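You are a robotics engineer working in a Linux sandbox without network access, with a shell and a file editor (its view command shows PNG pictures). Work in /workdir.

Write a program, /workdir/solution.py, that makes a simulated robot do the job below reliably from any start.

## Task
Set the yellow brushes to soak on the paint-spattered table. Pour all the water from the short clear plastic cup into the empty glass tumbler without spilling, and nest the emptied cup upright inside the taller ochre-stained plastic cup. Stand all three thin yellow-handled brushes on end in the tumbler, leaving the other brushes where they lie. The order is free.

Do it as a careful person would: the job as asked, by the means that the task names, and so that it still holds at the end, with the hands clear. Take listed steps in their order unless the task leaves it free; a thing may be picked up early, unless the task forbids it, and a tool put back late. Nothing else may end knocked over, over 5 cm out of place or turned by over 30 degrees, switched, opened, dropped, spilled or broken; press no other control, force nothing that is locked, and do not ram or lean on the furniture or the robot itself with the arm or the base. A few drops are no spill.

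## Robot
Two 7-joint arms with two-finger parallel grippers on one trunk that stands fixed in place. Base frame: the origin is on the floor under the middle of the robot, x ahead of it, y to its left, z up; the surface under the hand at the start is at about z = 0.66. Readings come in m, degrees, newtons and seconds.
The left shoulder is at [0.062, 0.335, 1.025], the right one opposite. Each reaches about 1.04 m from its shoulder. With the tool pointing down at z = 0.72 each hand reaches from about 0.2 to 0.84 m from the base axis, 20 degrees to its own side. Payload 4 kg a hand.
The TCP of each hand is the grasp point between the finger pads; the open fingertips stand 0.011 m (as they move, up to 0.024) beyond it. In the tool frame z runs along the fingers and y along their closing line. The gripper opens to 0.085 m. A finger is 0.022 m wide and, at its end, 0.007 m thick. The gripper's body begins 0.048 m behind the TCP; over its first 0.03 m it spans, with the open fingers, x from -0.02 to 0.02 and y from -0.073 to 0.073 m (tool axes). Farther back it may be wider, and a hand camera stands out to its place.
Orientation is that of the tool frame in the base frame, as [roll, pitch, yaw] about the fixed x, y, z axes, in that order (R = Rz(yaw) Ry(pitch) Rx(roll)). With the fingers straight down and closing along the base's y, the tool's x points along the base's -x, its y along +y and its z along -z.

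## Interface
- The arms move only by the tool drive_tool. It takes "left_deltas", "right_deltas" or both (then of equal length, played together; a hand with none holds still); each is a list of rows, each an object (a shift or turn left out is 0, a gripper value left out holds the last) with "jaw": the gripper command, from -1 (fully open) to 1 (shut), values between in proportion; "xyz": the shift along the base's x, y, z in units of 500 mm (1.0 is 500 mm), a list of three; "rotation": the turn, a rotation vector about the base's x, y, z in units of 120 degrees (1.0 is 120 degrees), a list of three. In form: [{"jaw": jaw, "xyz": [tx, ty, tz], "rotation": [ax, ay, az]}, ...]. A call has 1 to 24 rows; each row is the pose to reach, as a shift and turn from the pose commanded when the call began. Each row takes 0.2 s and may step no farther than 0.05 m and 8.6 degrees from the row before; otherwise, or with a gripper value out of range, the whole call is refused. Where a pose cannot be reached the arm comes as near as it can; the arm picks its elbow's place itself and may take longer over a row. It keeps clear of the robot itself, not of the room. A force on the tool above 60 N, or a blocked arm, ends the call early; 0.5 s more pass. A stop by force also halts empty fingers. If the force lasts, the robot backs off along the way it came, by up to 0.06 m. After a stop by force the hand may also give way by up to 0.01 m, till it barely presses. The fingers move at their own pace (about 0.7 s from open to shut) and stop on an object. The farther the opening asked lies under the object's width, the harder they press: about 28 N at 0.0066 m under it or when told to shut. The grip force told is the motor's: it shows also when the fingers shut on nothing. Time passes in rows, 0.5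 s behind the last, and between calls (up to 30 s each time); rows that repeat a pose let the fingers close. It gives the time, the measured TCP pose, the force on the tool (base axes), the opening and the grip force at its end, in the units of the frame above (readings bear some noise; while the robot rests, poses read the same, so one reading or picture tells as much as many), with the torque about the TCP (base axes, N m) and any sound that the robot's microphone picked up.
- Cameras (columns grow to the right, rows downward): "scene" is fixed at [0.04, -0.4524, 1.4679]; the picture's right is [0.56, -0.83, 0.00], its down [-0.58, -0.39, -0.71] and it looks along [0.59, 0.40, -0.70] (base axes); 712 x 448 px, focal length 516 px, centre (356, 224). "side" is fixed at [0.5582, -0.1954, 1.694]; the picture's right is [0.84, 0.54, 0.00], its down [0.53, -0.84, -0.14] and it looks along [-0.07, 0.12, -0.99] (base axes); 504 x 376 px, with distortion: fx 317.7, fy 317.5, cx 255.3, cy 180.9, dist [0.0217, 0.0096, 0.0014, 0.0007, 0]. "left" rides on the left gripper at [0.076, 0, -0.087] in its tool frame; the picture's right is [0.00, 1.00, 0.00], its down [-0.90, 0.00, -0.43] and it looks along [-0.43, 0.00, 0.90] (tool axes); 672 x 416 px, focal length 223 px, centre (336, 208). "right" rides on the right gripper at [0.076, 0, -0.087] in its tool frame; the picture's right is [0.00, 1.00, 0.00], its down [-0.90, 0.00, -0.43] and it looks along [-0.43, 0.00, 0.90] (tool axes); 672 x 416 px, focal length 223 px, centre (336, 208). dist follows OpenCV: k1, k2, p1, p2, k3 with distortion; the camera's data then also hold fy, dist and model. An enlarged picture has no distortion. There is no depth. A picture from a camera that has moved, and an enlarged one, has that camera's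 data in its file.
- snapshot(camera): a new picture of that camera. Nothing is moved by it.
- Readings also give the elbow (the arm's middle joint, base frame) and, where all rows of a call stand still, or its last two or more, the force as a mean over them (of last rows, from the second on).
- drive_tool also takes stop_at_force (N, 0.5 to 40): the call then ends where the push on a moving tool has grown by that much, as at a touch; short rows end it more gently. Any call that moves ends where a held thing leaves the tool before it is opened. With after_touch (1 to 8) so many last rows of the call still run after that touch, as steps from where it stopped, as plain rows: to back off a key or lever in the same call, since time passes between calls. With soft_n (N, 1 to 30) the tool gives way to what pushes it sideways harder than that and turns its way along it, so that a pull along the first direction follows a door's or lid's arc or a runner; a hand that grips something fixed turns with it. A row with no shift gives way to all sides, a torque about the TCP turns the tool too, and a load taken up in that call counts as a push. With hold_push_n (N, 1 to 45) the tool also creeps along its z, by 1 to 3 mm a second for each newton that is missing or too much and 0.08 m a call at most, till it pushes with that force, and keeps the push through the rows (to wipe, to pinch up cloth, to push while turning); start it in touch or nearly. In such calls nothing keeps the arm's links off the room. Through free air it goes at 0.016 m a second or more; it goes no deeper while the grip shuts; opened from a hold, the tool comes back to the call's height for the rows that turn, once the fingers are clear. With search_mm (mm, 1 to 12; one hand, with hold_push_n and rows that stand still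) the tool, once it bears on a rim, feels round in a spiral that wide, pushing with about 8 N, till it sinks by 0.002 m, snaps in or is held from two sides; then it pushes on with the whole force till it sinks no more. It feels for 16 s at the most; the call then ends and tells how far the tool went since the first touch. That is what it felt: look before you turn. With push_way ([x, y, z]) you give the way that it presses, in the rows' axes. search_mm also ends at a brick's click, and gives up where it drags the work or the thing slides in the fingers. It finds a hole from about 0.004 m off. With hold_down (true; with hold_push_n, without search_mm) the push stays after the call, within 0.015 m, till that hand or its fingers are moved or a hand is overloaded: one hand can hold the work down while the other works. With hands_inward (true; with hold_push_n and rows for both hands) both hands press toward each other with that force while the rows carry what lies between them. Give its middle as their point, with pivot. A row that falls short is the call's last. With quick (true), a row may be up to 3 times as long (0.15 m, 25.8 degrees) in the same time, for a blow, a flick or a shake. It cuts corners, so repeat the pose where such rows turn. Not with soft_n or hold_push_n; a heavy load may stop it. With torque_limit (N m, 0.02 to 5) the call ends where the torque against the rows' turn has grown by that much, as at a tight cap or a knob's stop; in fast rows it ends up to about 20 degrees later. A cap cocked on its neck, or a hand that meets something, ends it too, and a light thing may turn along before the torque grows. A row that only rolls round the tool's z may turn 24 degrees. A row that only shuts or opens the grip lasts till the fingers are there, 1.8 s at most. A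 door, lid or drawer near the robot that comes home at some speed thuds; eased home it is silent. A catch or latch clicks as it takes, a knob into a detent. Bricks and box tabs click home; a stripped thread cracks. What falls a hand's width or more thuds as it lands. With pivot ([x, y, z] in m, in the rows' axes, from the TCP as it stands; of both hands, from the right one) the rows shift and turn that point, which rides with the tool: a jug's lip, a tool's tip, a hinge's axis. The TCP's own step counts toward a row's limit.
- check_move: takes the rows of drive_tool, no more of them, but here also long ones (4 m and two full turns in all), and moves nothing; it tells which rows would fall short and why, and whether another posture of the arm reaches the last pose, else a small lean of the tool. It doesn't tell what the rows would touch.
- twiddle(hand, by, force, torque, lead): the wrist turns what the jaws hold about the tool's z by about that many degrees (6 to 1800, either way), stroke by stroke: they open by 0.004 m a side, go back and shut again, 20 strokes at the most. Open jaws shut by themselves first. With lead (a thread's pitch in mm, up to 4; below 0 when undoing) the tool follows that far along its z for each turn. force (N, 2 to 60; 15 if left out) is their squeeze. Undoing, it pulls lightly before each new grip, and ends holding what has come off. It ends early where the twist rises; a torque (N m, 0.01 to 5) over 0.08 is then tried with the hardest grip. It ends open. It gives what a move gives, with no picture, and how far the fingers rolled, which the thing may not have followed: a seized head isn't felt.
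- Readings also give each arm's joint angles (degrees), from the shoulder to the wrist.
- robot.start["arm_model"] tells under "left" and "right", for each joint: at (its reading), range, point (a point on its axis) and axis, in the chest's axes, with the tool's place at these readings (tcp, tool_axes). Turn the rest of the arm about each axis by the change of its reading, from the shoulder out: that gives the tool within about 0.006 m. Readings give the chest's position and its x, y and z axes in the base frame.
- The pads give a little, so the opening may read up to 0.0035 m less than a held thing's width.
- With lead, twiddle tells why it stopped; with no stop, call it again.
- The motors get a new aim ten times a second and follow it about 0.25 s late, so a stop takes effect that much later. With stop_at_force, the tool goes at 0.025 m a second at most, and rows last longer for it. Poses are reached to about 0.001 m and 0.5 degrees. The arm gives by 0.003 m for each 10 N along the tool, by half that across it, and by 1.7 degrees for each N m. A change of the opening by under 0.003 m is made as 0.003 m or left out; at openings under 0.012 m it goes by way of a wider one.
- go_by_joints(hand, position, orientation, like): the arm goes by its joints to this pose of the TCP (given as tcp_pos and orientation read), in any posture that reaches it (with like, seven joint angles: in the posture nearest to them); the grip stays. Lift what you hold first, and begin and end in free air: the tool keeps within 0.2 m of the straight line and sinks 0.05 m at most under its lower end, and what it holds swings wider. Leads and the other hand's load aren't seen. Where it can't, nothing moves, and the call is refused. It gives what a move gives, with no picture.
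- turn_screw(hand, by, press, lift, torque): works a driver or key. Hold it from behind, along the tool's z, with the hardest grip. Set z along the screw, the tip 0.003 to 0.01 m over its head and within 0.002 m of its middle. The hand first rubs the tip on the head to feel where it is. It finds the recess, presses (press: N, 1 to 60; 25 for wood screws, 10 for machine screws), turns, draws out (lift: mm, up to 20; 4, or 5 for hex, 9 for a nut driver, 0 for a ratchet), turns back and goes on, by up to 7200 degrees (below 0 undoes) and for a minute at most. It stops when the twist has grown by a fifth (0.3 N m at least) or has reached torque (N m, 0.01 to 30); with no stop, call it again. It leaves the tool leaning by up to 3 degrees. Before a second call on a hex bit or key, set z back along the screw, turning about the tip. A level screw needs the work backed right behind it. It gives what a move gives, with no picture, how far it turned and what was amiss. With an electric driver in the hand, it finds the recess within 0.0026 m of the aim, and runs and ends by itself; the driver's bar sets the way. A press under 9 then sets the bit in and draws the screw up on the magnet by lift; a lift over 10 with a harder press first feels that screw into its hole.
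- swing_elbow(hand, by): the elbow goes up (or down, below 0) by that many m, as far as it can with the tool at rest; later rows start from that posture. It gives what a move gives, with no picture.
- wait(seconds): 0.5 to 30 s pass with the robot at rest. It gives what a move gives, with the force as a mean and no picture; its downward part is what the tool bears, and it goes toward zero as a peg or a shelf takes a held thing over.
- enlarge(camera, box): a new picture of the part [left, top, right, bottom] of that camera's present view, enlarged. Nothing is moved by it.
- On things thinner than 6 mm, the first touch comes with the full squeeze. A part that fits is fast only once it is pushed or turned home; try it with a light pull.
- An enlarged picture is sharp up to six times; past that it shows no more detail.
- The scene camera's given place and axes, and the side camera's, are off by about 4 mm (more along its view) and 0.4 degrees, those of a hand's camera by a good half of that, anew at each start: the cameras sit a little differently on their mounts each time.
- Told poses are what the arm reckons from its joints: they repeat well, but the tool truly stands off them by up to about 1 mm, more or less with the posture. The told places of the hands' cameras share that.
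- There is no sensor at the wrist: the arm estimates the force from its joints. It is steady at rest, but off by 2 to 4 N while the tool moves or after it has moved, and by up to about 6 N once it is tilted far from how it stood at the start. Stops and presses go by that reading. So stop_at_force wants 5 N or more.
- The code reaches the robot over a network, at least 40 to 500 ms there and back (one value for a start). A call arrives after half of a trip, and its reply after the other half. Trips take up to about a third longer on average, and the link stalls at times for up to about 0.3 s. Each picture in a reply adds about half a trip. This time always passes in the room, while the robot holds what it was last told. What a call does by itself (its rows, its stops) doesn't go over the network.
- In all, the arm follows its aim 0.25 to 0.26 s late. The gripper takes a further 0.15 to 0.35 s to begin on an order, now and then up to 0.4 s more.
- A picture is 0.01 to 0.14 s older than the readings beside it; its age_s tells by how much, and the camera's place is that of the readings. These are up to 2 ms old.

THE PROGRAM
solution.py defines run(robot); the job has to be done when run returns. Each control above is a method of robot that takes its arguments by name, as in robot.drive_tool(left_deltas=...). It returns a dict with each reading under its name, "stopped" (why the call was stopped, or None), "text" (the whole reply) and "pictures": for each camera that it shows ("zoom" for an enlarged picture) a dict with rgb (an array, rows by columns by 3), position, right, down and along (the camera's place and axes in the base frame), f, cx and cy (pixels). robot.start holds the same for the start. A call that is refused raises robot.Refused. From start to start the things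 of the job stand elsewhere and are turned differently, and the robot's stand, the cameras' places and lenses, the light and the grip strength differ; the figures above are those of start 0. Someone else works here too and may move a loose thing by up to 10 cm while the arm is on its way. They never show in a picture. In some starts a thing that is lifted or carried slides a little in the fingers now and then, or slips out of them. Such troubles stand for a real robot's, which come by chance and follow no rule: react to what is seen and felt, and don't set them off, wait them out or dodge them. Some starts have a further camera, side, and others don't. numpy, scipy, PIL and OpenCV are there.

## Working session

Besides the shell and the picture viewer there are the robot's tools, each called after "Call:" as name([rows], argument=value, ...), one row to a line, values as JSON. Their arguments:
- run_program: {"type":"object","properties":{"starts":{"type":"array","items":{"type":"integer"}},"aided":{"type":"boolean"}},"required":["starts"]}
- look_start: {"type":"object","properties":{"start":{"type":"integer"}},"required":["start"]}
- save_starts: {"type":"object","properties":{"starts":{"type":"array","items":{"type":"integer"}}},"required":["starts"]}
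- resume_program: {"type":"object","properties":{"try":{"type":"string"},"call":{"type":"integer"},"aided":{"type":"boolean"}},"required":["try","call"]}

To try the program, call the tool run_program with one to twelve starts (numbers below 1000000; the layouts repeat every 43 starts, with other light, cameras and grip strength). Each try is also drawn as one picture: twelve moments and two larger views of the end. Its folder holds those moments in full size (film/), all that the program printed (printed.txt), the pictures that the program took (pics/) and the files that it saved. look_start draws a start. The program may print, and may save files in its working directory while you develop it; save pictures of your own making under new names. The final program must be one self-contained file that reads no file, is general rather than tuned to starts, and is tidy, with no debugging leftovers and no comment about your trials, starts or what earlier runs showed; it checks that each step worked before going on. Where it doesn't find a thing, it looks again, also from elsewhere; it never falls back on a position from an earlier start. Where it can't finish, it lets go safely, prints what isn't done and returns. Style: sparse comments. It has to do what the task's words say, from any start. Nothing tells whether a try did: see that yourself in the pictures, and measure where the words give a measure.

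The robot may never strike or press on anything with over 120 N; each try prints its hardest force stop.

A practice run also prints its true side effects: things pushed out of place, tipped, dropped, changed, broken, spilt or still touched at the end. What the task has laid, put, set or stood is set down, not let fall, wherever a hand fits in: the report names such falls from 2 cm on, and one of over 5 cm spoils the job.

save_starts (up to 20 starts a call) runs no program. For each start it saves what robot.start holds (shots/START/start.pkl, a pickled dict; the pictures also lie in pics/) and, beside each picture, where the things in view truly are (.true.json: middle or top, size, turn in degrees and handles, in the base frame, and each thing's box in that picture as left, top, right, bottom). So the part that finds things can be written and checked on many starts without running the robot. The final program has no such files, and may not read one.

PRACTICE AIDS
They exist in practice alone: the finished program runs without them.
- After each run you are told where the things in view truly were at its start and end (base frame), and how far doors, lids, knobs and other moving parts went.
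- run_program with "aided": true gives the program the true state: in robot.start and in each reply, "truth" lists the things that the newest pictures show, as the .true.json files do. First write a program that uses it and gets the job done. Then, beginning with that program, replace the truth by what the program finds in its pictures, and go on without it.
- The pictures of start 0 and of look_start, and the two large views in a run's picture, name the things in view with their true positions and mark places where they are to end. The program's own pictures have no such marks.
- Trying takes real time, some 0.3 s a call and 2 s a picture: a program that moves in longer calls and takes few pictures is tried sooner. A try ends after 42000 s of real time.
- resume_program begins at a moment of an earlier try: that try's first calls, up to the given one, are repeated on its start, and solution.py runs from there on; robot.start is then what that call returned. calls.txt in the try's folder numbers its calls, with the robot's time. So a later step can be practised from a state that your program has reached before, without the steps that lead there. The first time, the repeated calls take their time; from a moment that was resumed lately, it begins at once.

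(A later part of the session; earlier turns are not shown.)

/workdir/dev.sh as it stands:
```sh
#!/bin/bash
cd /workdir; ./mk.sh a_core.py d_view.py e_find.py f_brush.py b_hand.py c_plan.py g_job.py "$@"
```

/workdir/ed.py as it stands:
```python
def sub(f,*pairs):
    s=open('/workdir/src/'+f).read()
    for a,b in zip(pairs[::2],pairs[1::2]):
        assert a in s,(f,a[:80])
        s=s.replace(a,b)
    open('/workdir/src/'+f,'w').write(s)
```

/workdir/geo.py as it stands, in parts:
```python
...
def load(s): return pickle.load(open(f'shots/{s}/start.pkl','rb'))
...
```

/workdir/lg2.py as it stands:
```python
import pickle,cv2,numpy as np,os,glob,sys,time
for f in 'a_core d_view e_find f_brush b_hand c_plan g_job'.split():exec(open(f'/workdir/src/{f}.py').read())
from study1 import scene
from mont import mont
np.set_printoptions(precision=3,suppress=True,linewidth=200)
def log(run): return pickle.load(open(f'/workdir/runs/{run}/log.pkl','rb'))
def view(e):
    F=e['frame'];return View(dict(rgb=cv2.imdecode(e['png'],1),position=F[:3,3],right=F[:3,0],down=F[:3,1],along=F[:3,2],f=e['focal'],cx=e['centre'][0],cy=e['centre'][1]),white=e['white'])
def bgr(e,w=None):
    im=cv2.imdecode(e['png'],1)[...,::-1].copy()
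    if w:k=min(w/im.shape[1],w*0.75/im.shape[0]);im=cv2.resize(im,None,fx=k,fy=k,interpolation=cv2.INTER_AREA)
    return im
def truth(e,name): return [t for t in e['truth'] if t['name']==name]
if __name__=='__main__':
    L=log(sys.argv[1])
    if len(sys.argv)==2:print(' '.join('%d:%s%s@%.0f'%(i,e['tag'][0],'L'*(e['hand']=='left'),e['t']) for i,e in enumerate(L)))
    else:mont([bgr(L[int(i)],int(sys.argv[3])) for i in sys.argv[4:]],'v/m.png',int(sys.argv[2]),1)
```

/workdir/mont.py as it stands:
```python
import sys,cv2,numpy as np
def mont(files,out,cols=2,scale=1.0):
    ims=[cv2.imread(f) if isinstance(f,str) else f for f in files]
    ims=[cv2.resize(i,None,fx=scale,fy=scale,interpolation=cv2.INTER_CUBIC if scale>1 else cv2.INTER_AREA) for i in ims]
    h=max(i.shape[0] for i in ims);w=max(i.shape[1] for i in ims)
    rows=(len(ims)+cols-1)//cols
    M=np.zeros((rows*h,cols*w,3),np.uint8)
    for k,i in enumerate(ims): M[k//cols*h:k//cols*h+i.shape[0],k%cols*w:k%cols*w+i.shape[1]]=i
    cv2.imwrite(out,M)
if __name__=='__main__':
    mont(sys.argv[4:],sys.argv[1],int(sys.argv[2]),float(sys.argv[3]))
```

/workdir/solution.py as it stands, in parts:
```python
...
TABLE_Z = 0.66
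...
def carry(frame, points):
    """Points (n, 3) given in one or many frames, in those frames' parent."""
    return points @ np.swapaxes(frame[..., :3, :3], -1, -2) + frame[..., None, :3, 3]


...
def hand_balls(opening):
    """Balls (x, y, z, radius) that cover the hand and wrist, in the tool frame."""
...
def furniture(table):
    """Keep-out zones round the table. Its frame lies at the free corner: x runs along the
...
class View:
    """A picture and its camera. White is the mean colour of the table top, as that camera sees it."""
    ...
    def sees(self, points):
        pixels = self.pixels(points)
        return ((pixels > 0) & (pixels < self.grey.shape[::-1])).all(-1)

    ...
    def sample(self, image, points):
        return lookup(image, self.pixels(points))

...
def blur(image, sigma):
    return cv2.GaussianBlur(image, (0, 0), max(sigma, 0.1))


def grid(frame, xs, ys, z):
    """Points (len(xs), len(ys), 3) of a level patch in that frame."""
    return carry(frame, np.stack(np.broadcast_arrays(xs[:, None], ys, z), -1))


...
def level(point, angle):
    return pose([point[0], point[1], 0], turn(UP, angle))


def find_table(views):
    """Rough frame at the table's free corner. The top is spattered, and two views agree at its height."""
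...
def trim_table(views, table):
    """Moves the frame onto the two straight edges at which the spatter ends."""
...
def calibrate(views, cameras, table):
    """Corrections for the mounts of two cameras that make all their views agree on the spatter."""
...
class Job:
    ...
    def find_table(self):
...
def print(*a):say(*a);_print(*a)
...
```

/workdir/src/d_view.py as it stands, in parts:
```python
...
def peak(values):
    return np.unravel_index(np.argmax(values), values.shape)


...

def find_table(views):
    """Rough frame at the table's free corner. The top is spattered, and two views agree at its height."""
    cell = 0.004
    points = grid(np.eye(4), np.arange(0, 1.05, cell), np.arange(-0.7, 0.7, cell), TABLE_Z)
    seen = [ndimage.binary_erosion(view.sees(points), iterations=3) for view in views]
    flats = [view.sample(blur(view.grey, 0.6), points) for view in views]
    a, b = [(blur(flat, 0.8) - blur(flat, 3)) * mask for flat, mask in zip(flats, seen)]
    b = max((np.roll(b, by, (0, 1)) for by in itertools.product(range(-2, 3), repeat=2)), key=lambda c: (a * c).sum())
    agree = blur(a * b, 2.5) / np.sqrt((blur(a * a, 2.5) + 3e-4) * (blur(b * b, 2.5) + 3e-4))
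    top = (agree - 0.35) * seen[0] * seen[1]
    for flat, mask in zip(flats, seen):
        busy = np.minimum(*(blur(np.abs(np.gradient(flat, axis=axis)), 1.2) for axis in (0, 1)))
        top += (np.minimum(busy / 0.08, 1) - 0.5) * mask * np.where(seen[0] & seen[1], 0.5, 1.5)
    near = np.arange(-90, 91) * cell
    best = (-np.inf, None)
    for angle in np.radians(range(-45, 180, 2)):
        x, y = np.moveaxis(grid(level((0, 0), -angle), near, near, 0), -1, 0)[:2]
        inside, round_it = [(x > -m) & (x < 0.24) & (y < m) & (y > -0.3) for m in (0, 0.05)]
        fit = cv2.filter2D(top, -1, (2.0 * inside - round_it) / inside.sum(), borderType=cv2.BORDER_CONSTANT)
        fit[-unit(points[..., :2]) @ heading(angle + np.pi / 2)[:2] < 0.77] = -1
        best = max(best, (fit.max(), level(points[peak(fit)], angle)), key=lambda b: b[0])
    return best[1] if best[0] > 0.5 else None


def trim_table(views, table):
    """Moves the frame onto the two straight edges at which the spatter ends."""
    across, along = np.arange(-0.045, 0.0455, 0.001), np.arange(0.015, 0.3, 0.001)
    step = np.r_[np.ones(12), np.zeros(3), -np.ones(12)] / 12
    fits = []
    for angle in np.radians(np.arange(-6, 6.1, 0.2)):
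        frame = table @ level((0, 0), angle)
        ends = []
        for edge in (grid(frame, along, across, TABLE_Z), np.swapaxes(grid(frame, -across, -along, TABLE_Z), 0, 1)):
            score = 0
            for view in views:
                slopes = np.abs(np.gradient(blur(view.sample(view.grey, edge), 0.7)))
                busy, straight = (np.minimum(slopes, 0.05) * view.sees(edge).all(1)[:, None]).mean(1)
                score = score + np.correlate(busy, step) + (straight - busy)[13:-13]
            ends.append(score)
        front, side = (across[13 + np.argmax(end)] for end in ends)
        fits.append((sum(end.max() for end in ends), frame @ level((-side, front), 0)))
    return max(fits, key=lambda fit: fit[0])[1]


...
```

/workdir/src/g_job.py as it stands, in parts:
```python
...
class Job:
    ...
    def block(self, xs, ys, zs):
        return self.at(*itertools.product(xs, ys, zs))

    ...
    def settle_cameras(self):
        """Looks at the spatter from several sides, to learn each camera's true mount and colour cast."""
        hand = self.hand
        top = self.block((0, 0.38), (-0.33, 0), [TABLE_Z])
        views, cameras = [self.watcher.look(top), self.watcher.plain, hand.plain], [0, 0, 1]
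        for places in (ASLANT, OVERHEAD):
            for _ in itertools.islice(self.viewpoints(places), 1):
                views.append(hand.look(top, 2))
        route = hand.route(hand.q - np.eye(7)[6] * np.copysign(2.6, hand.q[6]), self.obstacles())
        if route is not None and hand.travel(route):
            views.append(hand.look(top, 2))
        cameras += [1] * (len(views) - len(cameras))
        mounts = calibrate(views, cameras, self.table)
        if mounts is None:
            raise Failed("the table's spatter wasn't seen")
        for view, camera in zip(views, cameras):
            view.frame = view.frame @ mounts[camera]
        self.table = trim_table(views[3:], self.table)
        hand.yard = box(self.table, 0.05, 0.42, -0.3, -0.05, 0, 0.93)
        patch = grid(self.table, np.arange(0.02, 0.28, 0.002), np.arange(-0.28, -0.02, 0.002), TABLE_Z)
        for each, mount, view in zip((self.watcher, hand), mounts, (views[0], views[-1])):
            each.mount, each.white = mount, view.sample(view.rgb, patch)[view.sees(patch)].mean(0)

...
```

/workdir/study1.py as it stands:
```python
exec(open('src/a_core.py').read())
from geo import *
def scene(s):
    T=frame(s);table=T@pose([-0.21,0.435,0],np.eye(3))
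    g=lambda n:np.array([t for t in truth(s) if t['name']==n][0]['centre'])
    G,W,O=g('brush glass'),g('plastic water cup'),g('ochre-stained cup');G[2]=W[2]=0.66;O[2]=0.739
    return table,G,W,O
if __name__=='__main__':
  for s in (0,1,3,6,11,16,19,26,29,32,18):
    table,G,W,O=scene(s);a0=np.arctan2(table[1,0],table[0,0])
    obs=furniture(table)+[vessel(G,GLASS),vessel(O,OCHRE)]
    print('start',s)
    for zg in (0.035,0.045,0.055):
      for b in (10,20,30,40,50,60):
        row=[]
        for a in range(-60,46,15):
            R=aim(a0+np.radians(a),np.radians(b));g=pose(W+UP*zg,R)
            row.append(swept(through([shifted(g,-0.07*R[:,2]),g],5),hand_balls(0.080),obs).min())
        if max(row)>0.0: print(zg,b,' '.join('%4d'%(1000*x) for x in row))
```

```bash
cd /workdir && cat > t74.py <<'E'
import sys,pickle,numpy as np
import solution as S
np.set_printoptions(precision=3,suppress=True,linewidth=150)
L=pickle.load(open('runs/%s/log.pkl'%sys.argv[1],'rb'))
for i in map(int,sys.argv[2:]):
    e=L[i];T=e['table'];P=e['pose']
    F=S.furniture(T)
    b=S.hand_balls(e['opening']);c=S.carry(P,b[:,:3])
    d=F[4](c)-b[:,3];k=np.argmin(d)
    print(i,'tool in table',(np.linalg.inv(T)@P)[:3].T.ravel(),'open',e['opening'])
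    print('  card clearance %.4f ball'%d[k],b[k], 'brush %.4f'%(F[5](c)-b[:,3]).min())
    for t in e['truth']:
        if t['name']=='picture card':
            print('  card',S.carry(np.linalg.inv(T),np.array([t['centre']]))[0],{k:v for k,v in t.items() if k not in('centre','name','box')})
    # card edge in the tool frame
    edge=S.carry(np.linalg.inv(P)@T,np.array([[x,y,0.845] for x,y in ((0.256,-0.292),(0.3,-0.292),(0.35,-0.292),(0.256,-0.33))]))
    print('  corner etc in tool',edge.ravel())
E
python t74.py 044_start201 9 11 13 15 16 17; grep -n "pick_cup" runs/044_start201/say.txt | head; python lg2.py 044_start201 2 600 11 12 14 17
```

```text
9 tool in table [-0.621  0.608 -0.494  0.517  0.792  0.326  0.589 -0.053 -0.806  0.178 -0.19   0.947] open 0.0853
  card clearance 0.1326 ball [-0.007 -0.046  0.008  0.005] brush 0.1354
  card [ 0.373 -0.311  0.845] {'size': [0.232, 0.16, 0.001], 'yaw': -135.0, 'tilt': 0, 'foot_top_z': [0.844, 0.846]}
  corner etc in tool [-0.06  -0.074  0.134 -0.087 -0.051  0.16  -0.118 -0.025  0.189 -0.083 -0.104  0.136]
11 tool in table [-0.638 -0.566 -0.522 -0.605  0.788 -0.116  0.477  0.242 -0.845  0.25  -0.183  0.801] open 0.0244
  card clearance 0.0353 ball [ 0.    -0.053 -0.075  0.02 ] brush 0.0720
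  card [ 0.379 -0.315  0.845] {'size': [0.232, 0.16, 0.001], 'yaw': -136.0, 'tilt': 0, 'foot_top_z': [0.844, 0.846]}
  corner etc in tool [ 0.035 -0.095 -0.061  0.007 -0.121 -0.04  -0.025 -0.152 -0.016  0.056 -0.125 -0.07 ]
13 tool in table [-0.637 -0.561 -0.528 -0.604  0.789 -0.111  0.479  0.249 -0.842  0.266 -0.175  0.772] open 0.0244
  card clearance 0.0364 ball [ 0.    -0.053 -0.075  0.02 ] brush 0.0540
  corner etc in tool [ 0.033 -0.094 -0.095  0.005 -0.121 -0.074 -0.027 -0.151 -0.05   0.055 -0.124 -0.105]
15 tool in table [-0.632 -0.565 -0.531 -0.602  0.789 -0.122  0.488  0.243 -0.838  0.287 -0.163  0.734] open 0.0087
  card clearance 0.0454 ball [ 0.06  -0.025 -0.162  0.034] brush 0.0510
  corner etc in tool [ 0.033 -0.096 -0.139  0.006 -0.123 -0.118 -0.026 -0.153 -0.094  0.055 -0.126 -0.149]
16 tool in table [-0.638 -0.564 -0.524 -0.607  0.787 -0.108  0.473  0.249 -0.845  0.288 -0.163  0.757] open 0.0087
  card clearance 0.0444 ball [ 0.06  -0.025 -0.162  0.034] brush 0.0504
  corner etc in tool [ 0.047 -0.092 -0.121  0.019 -0.118 -0.101 -0.013 -0.149 -0.077  0.069 -0.122 -0.131]
17 tool in table [-0.634 -0.566 -0.527 -0.608  0.786 -0.114  0.479  0.248 -0.842  0.287 -0.148  0.849] open 0.0087
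  card clearance 0.0843 ball [ 0.079  0.    -0.103  0.026] brush 0.1019
  card [ 0.388 -0.324  0.845] {'size': [0.232, 0.16, 0.001], 'yaw': -138.0, 'tilt': 0, 'foot_top_z': [0.844, 0.846]}
  corner etc in tool [ 0.103 -0.094 -0.048  0.076 -0.12  -0.027  0.044 -0.151 -0.003  0.125 -0.124 -0.057]
11:61 best_place locate<pick_cup n19976 q0.60 err 1.0
12:78 begin right ['pick_cup'] 825 cost -1.23 (min -1.26) [-36, 49, -43, 116, -4, 17, -85] 3.5s
13:78 best_place pick_cup<empty_and_nest n25 q0.44 err 1.0
14:78 best_place has_moved<pick_cup n25 q1.32 err 1.5
15:78 best_place has_moved<pick_cup n9974 q1.32 err 1.5
16:81 best_place pick_cup<empty_and_nest n25 q0.35 err 3.1
17:81 best_place has_moved<pick_cup n25 q1.31 err 1.5
18:81 best_place has_moved<pick_cup n9974 q1.31 err 1.5
19:85 fit_held_cup check_cup<pick_cup q0.50 w0.0087 sunk -0.6 err 1.4
20:88 fit_held_cup check_cup<pick_cup q0.62 w0.0087 sunk -0.8 err 1.0
```

View /workdir/v/m.png

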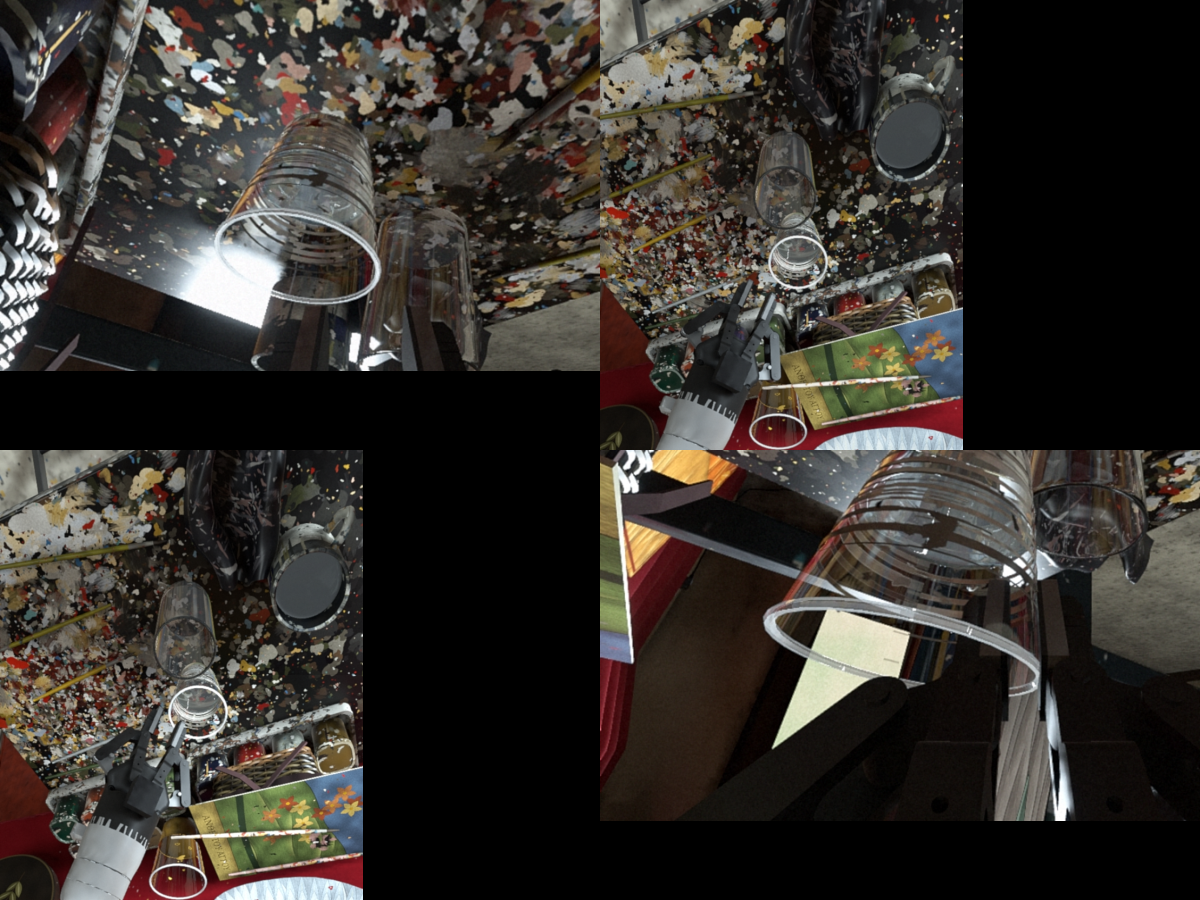

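```bash
cd /workdir && cat > t75.py <<'E'
import sys,pickle,glob,numpy as np
import solution as S
np.set_printoptions(precision=3,suppress=True,linewidth=150)
out=[]
for d in sorted(sum((glob.glob('runs/%s_*'%r) for r in sys.argv[1:]),[])):
    try:L=pickle.load(open(d+'/log.pkl','rb'))
    except Exception as e: continue
    o=[t for e in L[:8] for t in e['truth'] if t['name']=='ochre-stained cup']
    if not o: continue
    r=[]
    for e in (L[0],L[6]):
        T=e['table'];p=S.carry(np.linalg.inv(T),np.array([o[0]['centre']]))[0,:2]
        a=np.degrees(np.arctan2(T[1,0],T[0,0]))
        r+=[*(1000*(p-[0.21,-0.4])),(a+22.5)%45-22.5]
    out.append(r)
    if max(abs(r[3]),abs(r[4]),abs(r[0]),abs(r[1]))>12:print(d,np.round(r,1))
out=np.array(out);print(len(out),np.median(out,0),np.percentile(np.abs(out-np.median(out,0)),[50,90,97],axis=0))
E
python t75.py 037 038 039 040 041 042 043 044
```

```text
runs/037_start111 [  1.9 -31.8   0.2   0.4 -32.    0. ]
runs/037_start86 [  1.5 -35.3  -0.2  -1.5 -33.8   0.2]
runs/037_start97 [  3.5 -32.5  -0.4   0.4 -32.    0. ]
runs/038_start129 [ -1.2 -31.8   0.6  -0.7 -34.    0.4]
runs/038_start130 [  0.7 -35.6   0.2   1.3 -31.9   0. ]
runs/038_start131 [ -0.9 -35.6   0.2   0.1 -33.6   0.2]
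runs/038_start132 [ -6.3 -35.2   0.2  -0.7 -32.5   0. ]
runs/038_start133 [  3.1 -32.    0.    0.6 -32.7   0.2]
runs/038_start134 [ -8.4 -33.3   2.6   2.5 -33.   -0.2]
runs/038_start135 [  0.  -35.1   0.4   1.1 -33.6   0. ]
runs/038_start136 [  2.4 -33.    0.   -0.6 -32.5   0.4]
runs/038_start137 [ -3.7 -30.5   0.    1.8 -31.8  -0.2]
runs/038_start138 [  2.  -31.6  -0.2   1.4 -32.3   0. ]
runs/038_start139 [ -1.8 -34.8   0.2   1.7 -33.1   0. ]
runs/038_start67 [ -0.4 -30.2  -0.2   0.6 -32.6   0.2]
runs/039_start140 [ -0.5 -27.2   0.    2.1 -31.    0.2]
runs/039_start141 [  0.4 -33.3   0.   -3.6 -32.8   0.4]
runs/039_start143 [ -5.2 -30.    0.    0.8 -32.    0. ]
runs/039_start145 [  3.1 -28.7  -0.2   0.6 -32.5   0. ]
runs/039_start147 [  0.1 -30.7   0.   -1.4 -32.4   0.2]
runs/039_start149 [  1.9 -36.8   0.2  -0.1 -33.8   0.2]
runs/039_start151 [  4.1 -34.4   0.   -0.4 -32.1   0.2]
runs/039_start153 [  6.1 -31.8  -0.2   1.  -32.3   0.2]
runs/039_start155 [ 13.4 -31.    0.    1.4 -32.    0. ]
runs/039_start157 [  7.  -32.7  -0.8   2.5 -33.   -0.2]
runs/039_start159 [  2.5 -33.   -0.2  -2.5 -32.4   0.2]
runs/039_start161 [  1.5 -34.2  -0.2   2.5 -31.2  -0.2]
runs/041_start142 [ -3.2 -34.6   0.4  -0.7 -32.8   0.2]
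runs/041_start144 [  6.9 -32.3  -0.4   0.4 -32.6   0.2]
runs/041_start146 [ -1.4 -36.4   0.2  -0.9 -33.7   0. ]
runs/041_start148 [  6.6 -35.   -0.4   1.5 -31.5   0. ]
runs/041_start149 [  1.9 -36.8   0.2  -0.1 -33.8   0.2]
runs/041_start150 [ -1.  -37.    0.    0.5 -35.7   0.2]
runs/041_start152 [  6.8 -33.4  -0.2  -1.2 -34.9   0.2]
runs/041_start154 [ -0.6 -36.   -0.4   1.9 -31.7  -0.2]
runs/041_start156 [  1.3 -29.2   0.    0.8 -31.4  -0.2]
runs/041_start158 [  1.4 -36.6   0.2   0.4 -33.6   0.2]
runs/041_start160 [  0.1 -38.3   0.   -0.4 -33.1   0.2]
runs/041_start172 [  3.  -36.5   0.    1.  -32.5   0. ]
runs/042_start150 [ -1.  -37.    0.   -0.1 -36.4   0.4]
runs/042_start173 [  2.4 -31.    0.    0.4 -32.    0. ]
runs/042_start175 [ -0.2 -34.6   0.    0.3 -32.4   0.2]
runs/042_start177 [ -1.9 -31.2   1.2   3.6 -31.9  -0.2]
runs/042_start179 [ -0.  -30.2  -0.2  -0.5 -32.9   0. ]
runs/042_start181 [  2.4 -36.    0.    2.  -32.2  -0.2]
runs/042_start183 [  2.2 -34.2   0.2   3.2 -32.7  -0.2]
runs/042_start185 [  4.7 -35.4   0.2   1.7 -31.4   0.2]
runs/042_start187 [  3.4 -30.    0.    0.4 -33.    0. ]
runs/042_start189 [  0.5 -31.7  -0.2   1.5 -31.7  -0.2]
runs/042_start191 [ -0.7 -33.4   0.2  -0.2 -31.6   0. ]
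runs/042_start193 [ -3.  -31.6   0.4   2.  -33.1   0. ]
runs/043_start174 [ -4.5 -33.3   0.4  -0.9 -33.6   0.2]
runs/043_start176 [  3.1 -33.6   0.2   2.6 -33.8   0. ]
runs/043_start178 [  4.6 -35.2  -0.2  -0.4 -33.7   0.2]
runs/043_start179 [ -0.  -30.2  -0.2  -1.  -32.7   0.2]
runs/043_start180 [  3.  -28.6  -0.2   1.5 -32.3   0. ]
runs/043_start182 [  2.  -35.4   0.    2.  -33.4   0. ]
runs/043_start184 [  2.6 -29.1   0.   -3.4 -32.6   0.4]
runs/043_start186 [  5.5 -33.1  -0.2   2.5 -32.1  -0.2]
runs/043_start188 [  1.  -34.2  -0.2  -1.1 -33.7   0.2]
runs/043_start190 [  0.7 -32.6   0.2   1.2 -30.9   0. ]
runs/043_start192 [  2.6 -28.5   0.    0.6 -31.5   0. ]
runs/043_start193 [ -3.  -31.6   0.4   0.5 -32.9   0.2]
runs/044_start194 [ -8.3 -32.4   2.    1.7 -32.1   0. ]
runs/044_start195 [ -1.6 -27.9   0.2  -0.6 -31.9   0.2]
runs/044_start196 [  3.5 -35.3   0.    2.5 -32.3   0. ]
runs/044_start197 [ -0.9 -36.2   0.2  -0.4 -33.5   0. ]
runs/044_start198 [ -1.  -27.4  -0.4   2.5 -31.2  -0.2]
runs/044_start199 [  7.  -34.2  -0.2   1.5 -33.    0. ]
runs/044_start200 [  2.5 -29.2  -0.2   0.  -32.    0. ]
runs/044_start201 [-2.5 25.1  0.6  0.1 27.5  0.2]
runs/044_start202 [  4.2 -37.9   0.    1.2 -33.9   0. ]
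runs/044_start203 [  3.9 -28.9  -0.2   1.4 -32.6   0. ]
runs/044_start204 [  7.1 -32.4  -0.4   2.6 -32.2  -0.2]
runs/044_start215 [  5.2 -30.3   0.    2.2 -32.3   0. ]
75 [  1.513 -32.992   0.      0.614 -32.475   0.   ] [[2.004 2.213 0.2   1.043 0.517 0.2  ]
 [5.481 4.367 0.4   1.964 1.396 0.2  ]
 [9.338 5.501 1.112 3.077 3.064 0.4  ]]
```

```bash
cd /workdir && ls runs/044_start201/pics | head -8; cat > t76.py <<'E'
import sys,pickle,glob,numpy as np,cv2,json
import solution as S
from lg2 import *
d='runs/'+sys.argv[1]
L=pickle.load(open(d+'/log.pkl','rb'))
T=L[6]['table']
def mk(e):
    v=S.View.__new__(S.View);v.rgb=cv2.imdecode(e['png'],1).astype(np.float32);v.grey=np.log(v.rgb.mean(2)+12);v.frame,v.focal,v.centre,v.white=e['frame'],e['focal'],e['centre'],e['white'];return v
P=S.grid(T,np.arange(-0.12,0.55,0.0015),np.arange(-0.5,0.16,0.0015),S.TABLE_Z)
ims=[]
for i in range(4):
    v=mk(L[i]);im=(v.sample(v.rgb,P)*v.sees(P)[...,None]).astype(np.uint8)
    im[80,:]=im[:,333]=(255,0,255);ims.append(im)
cv2.imwrite('v/m.png',np.vstack([np.hstack(ims[:2]),np.hstack(ims[2:])])[...,::-1])
E
python t76.py 044_start201
```

```text
000_left.json
000_left.png
000_right.json
000_right.png
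000_scene.json
000_scene.png
000_side.json
000_side.png
```

View /workdir/v/m.png

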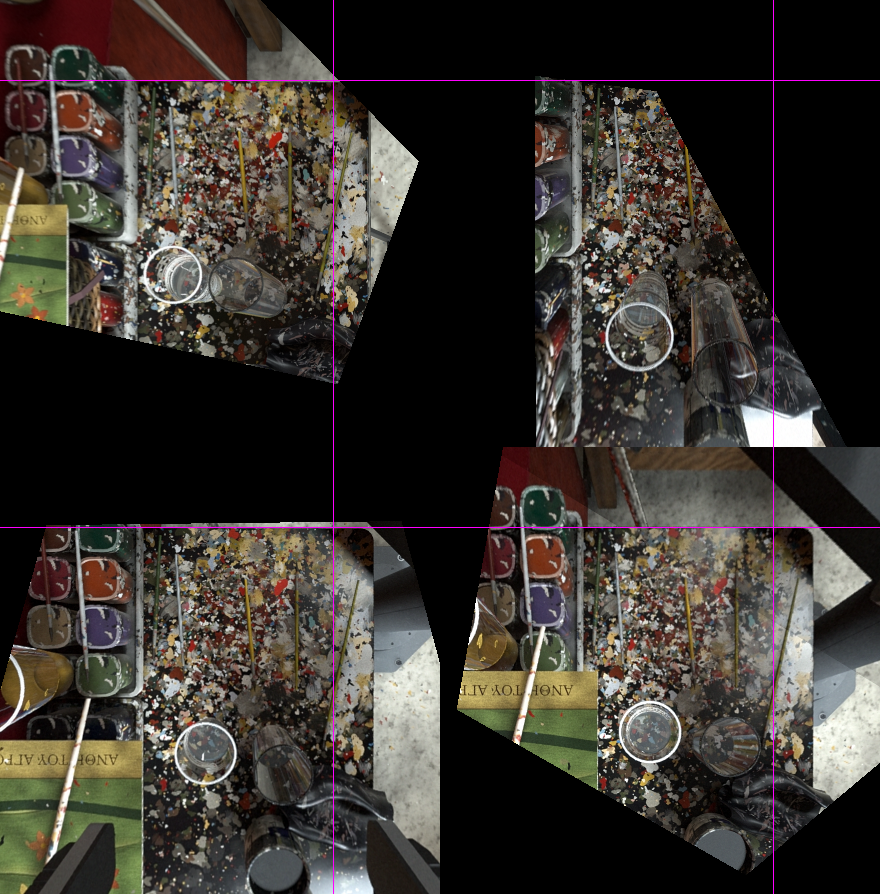

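```bash
cd /workdir && ls shots | wc -l; ls shots | tr '\n' ' '; cat > t77.py <<'E'
# cache: start views + settle views + true table frame for every logged run
import pickle,glob,numpy as np,cv2,json,os
import solution as S
from PIL import Image
D={}
for d in sorted(glob.glob('runs/0[2-4]*_start*')):
    n=int(d.split('start')[1])
    try:L=pickle.load(open(d+'/log.pkl','rb'))
    except Exception: continue
    if len(L)<7 or not isinstance(L[0],dict) or 'truth' not in L[0]:continue
    o=[t for e in L[:8] for t in e['truth'] if t['name']=='ochre-stained cup']
    if not o or not os.path.exists(d+'/pics/000_left.json'): continue
    T=L[6]['table'];a=np.round(np.degrees(np.arctan2(T[1,0],T[0,0]))/45)*45
    R=S.level((0,0),np.radians(a));true=S.level(np.array(o[0]['centre'][:2])-R[:2,:2]@[0.2106,-0.4325],np.radians(a))
    late=[{k:e[k] for k in('png','frame','focal','centre')} for e in L[:4] if e['tag'][0]=='settle_cameras']
    if len(late)<3:continue
    D[n]=dict(dir=d,true=true,late=late)
pickle.dump(D,open('tables.pkl','wb'));print(len(D),sorted(D))
print(json.load(open(D[201]['dir']+'/pics/000_left.json')))
E
python t77.py
```

```text
33
0 1 10 11 12 13 14 15 16 17 18 19 2 20 21 22 23 24 25 26 27 28 29 3 30 31 32 4 5 6 7 8 9 123 [0, 1, 2, 4, 12, 13, 14, 15, 16, 17, 18, 19, 20, 22, 23, 24, 25, 26, 27, 28, 29, 30, 31, 32, 44, 45, 46, 47, 48, 49, 50, 51, 52, 53, 54, 55, 56, 57, 58, 59, 60, 61, 62, 63, 64, 65, 67, 71, 72, 86, 89, 92, 95, 97, 107, 111, 129, 130, 131, 132, 133, 134, 135, 136, 137, 138, 139, 140, 141, 142, 143, 144, 145, 146, 147, 148, 149, 150, 151, 152, 153, 154, 155, 156, 157, 158, 159, 160, 161, 172, 173, 174, 175, 176, 177, 178, 179, 180, 181, 182, 183, 184, 185, 186, 187, 188, 189, 190, 191, 192, 193, 194, 195, 196, 197, 198, 199, 200, 201, 202, 203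, 204, 215]
{'position': [0.4669, -0.0252, 1.1805], 'right': [-0.001, 1.0, 0.0006], 'down': [0.9026, 0.0007, 0.4304], 'along': [0.4304, 0.0009, -0.9026], 'f': 223.2, 'cx': 336.0, 'cy': 208.0, 'age_s': 0.033}
```

```bash
cd /workdir && cat > t78.py <<'E'
import pickle,numpy as np,cv2,json,sys
import solution as S
from PIL import Image
np.set_printoptions(precision=1,suppress=True,linewidth=150)
D=pickle.load(open('tables.pkl','rb'))
def mk(e):
    v=S.View.__new__(S.View);v.rgb=cv2.imdecode(e['png'],1).astype(np.float32);v.grey=np.log(v.rgb.mean(2)+12);v.frame,v.focal,v.centre=e['frame'],e['focal'],e['centre'];return v
def first(n):
    return [S.View({**json.load(open(D[n]['dir']+'/pics/000_%s.json'%h)),'rgb':np.array(Image.open(D[n]['dir']+'/pics/000_%s.png'%h).convert('RGB'))}) for h in('left','right')]
def late(n):return [mk(e) for e in D[n]['late']]
def err(n,T):
    E=np.linalg.inv(D[n]['true'])@T;return np.array([1000*E[0,3],1000*E[1,3],np.degrees(np.arctan2(E[1,0],E[0,0]))])
if __name__=='__main__':
    R={};O=[]
    for n in D:
        T=S.find_table(first(n));R[n]=T
        if T is None:print(n,None);continue
        e=err(n,T);O.append(e)
        if abs(e[:2]).max()>20 or abs(e[2])>4:print(n,e)
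    print(np.median(O,0),np.percentile(np.abs(O),[50,90,100],axis=0))
    pickle.dump(R,open('rough.pkl','wb'))
E
time python t78.py
```

```text
48 [-10.  -35.1   2. ]
55 [-24.2  -1.2   4. ]
92 [-12.8  -6.8   4. ]
58 [-21.3  -9.7   4. ]
62 [-17.1  -5.4   4. ]
65 [-17.8  -6.1   4. ]
134 [-10.  -40.8   2. ]
67 [22.5  7.3 -2. ]
147 [-18.5  -6.8   4. ]
155 [ 6.2 16.5 -6. ]
157 [-20.4  -0.5   3. ]
148 [-19.9   3.1   4. ]
158 [29.6 21.5 -4. ]
160 [-18.5  -1.2   4. ]
177 [-12.8 -37.9   2. ]
193 [-20.4  -4.5   5. ]
194 [-34.8 -17.4   8. ]
196 [-19.9  -1.2   4. ]
198 [-16.4  -0.5   4. ]
201 [-12.8 -54.9   4. ]
[-11.4   4.5   2. ] [[12.4  5.9  2. ]
 [18.5 13.5  4. ]
 [34.8 54.9  8. ]]
real	2m45.798s
user	2m35.374s
sys	0m1.304s
```

```bash
cd /workdir && cat > t79.py <<'E'
from t78 import *
from solution import grid,level,blur,TABLE_Z
R=pickle.load(open('rough.pkl','rb'))
def profiles(views,frame,across,along):
    out=[]
    for edge in (grid(frame, along, across, TABLE_Z), np.swapaxes(grid(frame, -across, -along, TABLE_Z), 0, 1)):
        o=[]
        for view in views:
            slopes = np.abs(np.gradient(blur(view.sample(view.grey, edge), 0.7)))
            seen=view.sees(edge)
            o.append((np.minimum(slopes,0.05),seen))
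        out.append(o)
    return out
def trim(views,table,reach=0.09,wide=False):
    across, along = np.arange(-reach-0.013, reach+0.0135, 0.001), np.arange(0.015, 0.3, 0.001)
    step = np.r_[np.ones(12), np.zeros(3), -np.ones(12)] / 12
    fits = []
    for angle in np.radians(np.arange(-10, 10.1, 0.25)):
        frame = table @ level((0, 0), angle)
        ends = []
        for o in profiles(views,frame,across,along):
            score = 0
            for sl,seen in o:
                busy, straight = (sl * seen.all(1)[:, None]).mean(1)
                score = score + np.correlate(busy, step) + (straight - busy)[13:-13]
            ends.append(score)
        front, side = (across[13 + np.argmax(end)] for end in ends)
        fits.append((sum(end.max() for end in ends), frame @ level((-side, front), 0),ends))
    return max(fits, key=lambda fit: fit[0])
def margin(end):
    k=np.argmax(end);m=np.abs(np.arange(len(end))-k)>14
    return end[m].max()/end.max()
if __name__=='__main__':
  for name,views in(('first',first),('late',lambda n:late(n)[1:])):
    O=[]
    for n in list(D)[::int(sys.argv[1])]+[48,134,177,201]:
        q,T,ends=trim(views(n),R[n]);e=err(n,T);m=[margin(x) for x in ends];O.append([*e,*m])
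        if abs(e[:2]).max()>14 or abs(e[2])>2 or max(m)>0.75:print(name,n,e,np.round(m,2).tolist())
    print(name,len(O),np.percentile(np.abs(O)*[1,1,1,100,100],[50,90,100],axis=0))
E
time python t79.py 2
```

```text
first 15 [-2. -5. -0.] [0.92, 0.18]
first 19 [-1.8 -5.4 -0. ] [0.76, 0.22]
first 71 [-3.4  1.5 -0.2] [0.79, 0.36]
first 201 [12.6  8.1 -2.2] [0.34, 0.1]
first 201 [12.6  8.1 -2.2] [0.34, 0.1]
first 66 [[ 2.   2.3  0.2 44.6 20. ]
 [ 4.2  5.4  0.5 68.8 25.8]
 [12.6  8.1  2.2 91.9 40.6]]
late 28 [ 1.6 -0.4  0.3] [0.86, 0.24]
late 15 [-4.  -3.   0.2] [0.84, 0.16]
late 19 [ 4.2  1.6 -0. ] [0.73, 0.91]
late 51 [ 1.4 -4.7  0.5] [0.75, 0.17]
late 53 [ 0.7 -4.   0.5] [0.9, 0.65]
late 55 [ -0.4 -50.3  -0.2] [0.83, 0.14]
late 71 [ 0.6 -0.5  0. ] [0.99, 0.16]
late 92 [  1.4 -53.8   0.2] [0.84, 0.25]
late 47 [-2.2 -0.5 -0.2] [0.75, 0.2]
late 63 [  3.2 -53.5   0. ] [0.92, 0.27]
late 111 [-0.8 -2.5  0.3] [0.94, 0.26]
late 136 [-1.8 -0.5  0.3] [0.96, 0.23]
late 141 [ 2.2 -0.2  0. ] [0.8, 0.15]
late 149 [  4.9 -51.6  -0.2] [0.98, 0.18]
late 157 [  1.2 -50.7  -0.5] [0.81, 0.11]
late 161 [ -3.6 -53.5  -0.2] [0.87, 0.2]
late 148 [ -2.2 -51.   -0.2] [0.93, 0.19]
late 176 [ -1.8 -51.6   0.3] [0.94, 0.2]
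late 180 [ -2.8 -51.2   0. ] [0.91, 0.2]
late 184 [-1.  -3.4  0. ] [0.86, 0.17]
late 192 [-1. -2.  0.] [1.0, 0.22]
late 197 [-1.  4. -0.] [0.87, 0.21]
late 66 [[ 1.5  2.2  0.2 44.9 20. ]
 [ 3.4 50.8  0.4 92.9 25.5]
 [ 4.9 53.8  0.5 99.7 90.7]]
real	5m43.150s
user	5m21.961s
sys	0m10.759s
```

```bash
cd /workdir && cat > t80.py <<'E'
from t78 import *
from solution import grid,level,blur,TABLE_Z
import itertools
R=pickle.load(open('rough.pkl','rb'))
def agreement(views,table,cell=0.002):
    xs,ys=np.arange(-0.12,0.3,cell),np.arange(-0.3,0.12,cell)
    points=grid(table,xs,ys,TABLE_Z)
    flats=[v.sample(blur(v.grey,0.6),points) for v in views]
    flats=[blur(f,0.8)-blur(f,3) for f in flats]
    seen=[v.sees(points) for v in views]
    top=np.zeros(points.shape[:2]);cnt=0
    for i,j in itertools.combinations(range(len(views)),2):
        a,b=flats[i],flats[j];m=seen[i]&seen[j]
        ag=blur(a*b,3)/np.sqrt((blur(a*a,3)+2e-4)*(blur(b*b,3)+2e-4))
        top=np.maximum(top,ag*m);cnt=cnt|m
    return top,cnt
if __name__=='__main__':
    C={};ims=[]
    for n in D:
        F=first(n);T=S.trim_table(F,R[n]);Lt=late(n);views=[Lt[0],*F,*Lt[1:]];cams=[0,0]+[1]*(len(views)-2)
        if 'left' in sys.argv:pass
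        m=S.calibrate(views,cams,T)
        C[n]=(T,m)
    pickle.dump(C,open('calib.pkl','wb'))
    print([ (n,err(n,C[n][0])) for n in C if abs(err(n,C[n][0])[:2]).max()>12],[n for n in C if C[n][1] is None])
E
time python t80.py; cat > t81.py <<'E'
from t80 import *
C=pickle.load(open('calib.pkl','rb'))
def views_of(n):
    F=first(n);Lt=late(n);views=[Lt[0],*F,*Lt[1:]];cams=[0,0]+[1]*(len(views)-2)
    for v,c in zip(views,cams):v.frame=v.frame@C[n][1][c]
    return views
if __name__=='__main__':
    ims=[]
    for n in [201,55,92,63,149,157,19,193,200,194,15,192]:
        top,cnt=agreement(views_of(n),D[n]['true'])
        im=np.dstack([np.clip(top,0,1)*255]*3);im[~cnt]=(80,0,0);im[60,::3]=im[::3,150]=(0,0,255);ims.append(im.astype(np.uint8))
    cv2.imwrite('v/m.png',np.vstack([np.hstack(ims[k:k+4]) for k in(0,4,8)]))
E
python t81.py
```

```text
[(155, array([-12.8,  -1.5,   0. ])), (201, array([ -0.8, -59.8,   0.6]))] []
real	3m5.483s
user	3m11.472s
sys	0m1.850s
```

View /workdir/v/m.png

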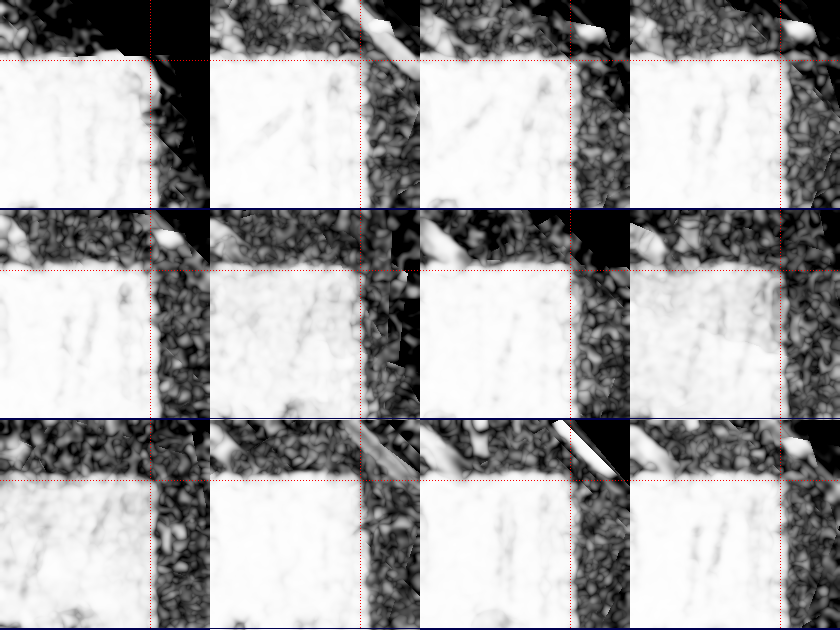

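```bash
cd /workdir && cat > e1.py <<'E'
from ed import sub
sub('d_view.py','''def find_table(views):''','''def detail(flat):
    return blur(flat, 0.8) - blur(flat, 3)


def agreement(a, b):
    """How alike two maps of detail are round each point, up to 1."""
    return blur(a * b, 2.5) / np.sqrt((blur(a * a, 2.5) + 3e-4) * (blur(b * b, 2.5) + 3e-4))


def find_table(views):''',
'''    a, b = [(blur(flat, 0.8) - blur(flat, 3)) * mask for flat, mask in zip(flats, seen)]''','''    a, b = [detail(flat) * mask for flat, mask in zip(flats, seen)]''',
'''    agree = blur(a * b, 2.5) / np.sqrt((blur(a * a, 2.5) + 3e-4) * (blur(b * b, 2.5) + 3e-4))
    top = (agree - 0.35) * seen[0] * seen[1]''','''    top = (agreement(a, b) - 0.35) * seen[0] * seen[1]''',
'''def trim_table(views, table):''','''def shift_table(views, table):
    """Moves the frame to the corner of the patch on which calibrated views agree. Glare doesn't hide that."""
    inward = np.arange(0.26, -0.13, -0.002)
    points = grid(table, inward, -inward, TABLE_Z)
    details = [detail(view.sample(blur(view.grey, 0.6), points)) * view.sees(points) for view in views]
    alike = np.max([agreement(a, b) for a, b in itertools.combinations(details, 2)], 0)
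    i, j = peak((alike - 0.65).cumsum(0).cumsum(1))
    return table @ level((inward[i] + 0.008, -inward[j] - 0.008), 0)


def trim_table(views, table):''')
sub('g_job.py','''top = self.block((0, 0.38), (-0.33, 0), [TABLE_Z])
        views, cameras''','''top = self.block((-0.03, 0.38), (-0.33, 0.03), [TABLE_Z])
        views, cameras''','''self.table = trim_table(views[3:], self.table)''','''self.table = trim_table(views[3:], shift_table(views, self.table))''')
E
python e1.py && ./dev.sh z_dev.py && cat > t82.py <<'E'
from t81 import *
rng=np.random.default_rng(0);O=[]
for n in D:
    V=views_of(n)
    T0=C[n][0]@S.level(rng.uniform(-0.07,0.07,2)*(n!=201),np.radians(rng.uniform(-3,3)))
    T1=S.shift_table(V,T0);T2=S.trim_table(V[3:],T1)
    e1,e2=err(n,T1),err(n,T2);O.append([*e1,*e2])
    if abs(e1[:2]).max()>18 or abs(e2[:2]).max()>6 or n==201:print(n,err(n,T0),e1,e2)
print(np.median(O,0),np.percentile(np.abs(O),[50,90,100],axis=0))
E
time python t82.py
```

```text
201 [ -0.8 -59.8   1.9] [-8.5 -8.   1.9] [-1.5 -1.   0.3]
[-1.9  1.5  0.3 -0.5 -0.3  0. ] [[ 4.1  4.8  1.8  0.8  0.7  0.1]
 [ 8.8  9.3  2.9  1.9  1.5  0.3]
 [12.6 11.9  4.3  3.2  2.8  0.6]]
real	2m31.701s
user	2m27.832s
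sys	0m0.753s
```

```bash
cd /workdir && cat > t83.py <<'E'
import sys,pickle,glob,numpy as np,collections
for d in sorted(sum((glob.glob('runs/%s_*'%r) for r in sys.argv[1:]),[])):
    L=pickle.load(open(d+'/log.pkl','rb'))
    seen=collections.defaultdict(list)
    for i,e in enumerate(L):
        for t in e['truth']:
            seen[t['name']].append((i,np.array(t['centre'])))
    out=[]
    for name,v in seen.items():
        if name in('plastic water cup',):continue
        if name=='fine brush':v=[(i,c) for i,c in v if 0.735<c[2]<0.743 or c[2]>0.84 and c[2]<0.852 and 0]
        if not v:continue
        early=[c for i,c in v if i<=max(8,v[0][0])]
        dist=[(min(np.linalg.norm(c-o) for o in early),i) for i,c in v]
        m=max(dist)[0]
        if m>0.0025 and name!='fine brush':
            i=min(i for x,i in dist if x>0.5*m);out.append('%s %.0fmm @%d %s'%(name,1000*m,i,L[i]['tag'][:2]))
    if out:print(d[5:],out)
E
python t83.py 039 041 042 043 044
```

```text
039_start140 ["ochre-stained cup 4mm @34 ['sees_nested', 'empty_and_nest']"]
039_start149 ["ochre-stained cup 34mm @34 ['sees_nested', 'empty_and_nest']", "green earth pot lid 6mm @34 ['sees_nested', 'empty_and_nest']", "picture card 14mm @69 ['sees_nested', 'empty_and_nest']", "green earth paint pot 6mm @39 ['pick_cup', 'empty_and_nest']", "grey pot lid 6mm @50 ['check_cup', 'nest']"]
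039_start151 ["ochre-stained cup 7mm @34 ['sees_nested', 'empty_and_nest']"]
041_start152 ["ochre-stained cup 3mm @34 ['sees_nested', 'empty_and_nest']"]
041_start172 ["ochre-stained cup 7mm @34 ['sees_nested', 'empty_and_nest']"]
042_start179 ["brush glass 3mm @25 ['locate', 'pick_cup']"]
042_start193 ["brush glass 3mm @28 ['check_cup', 'nest']", "ochre-stained cup 4mm @34 ['sees_nested', 'empty_and_nest']"]
044_start201 ["picture card 20mm @17 ['check_cup', 'pick_cup']"]
```

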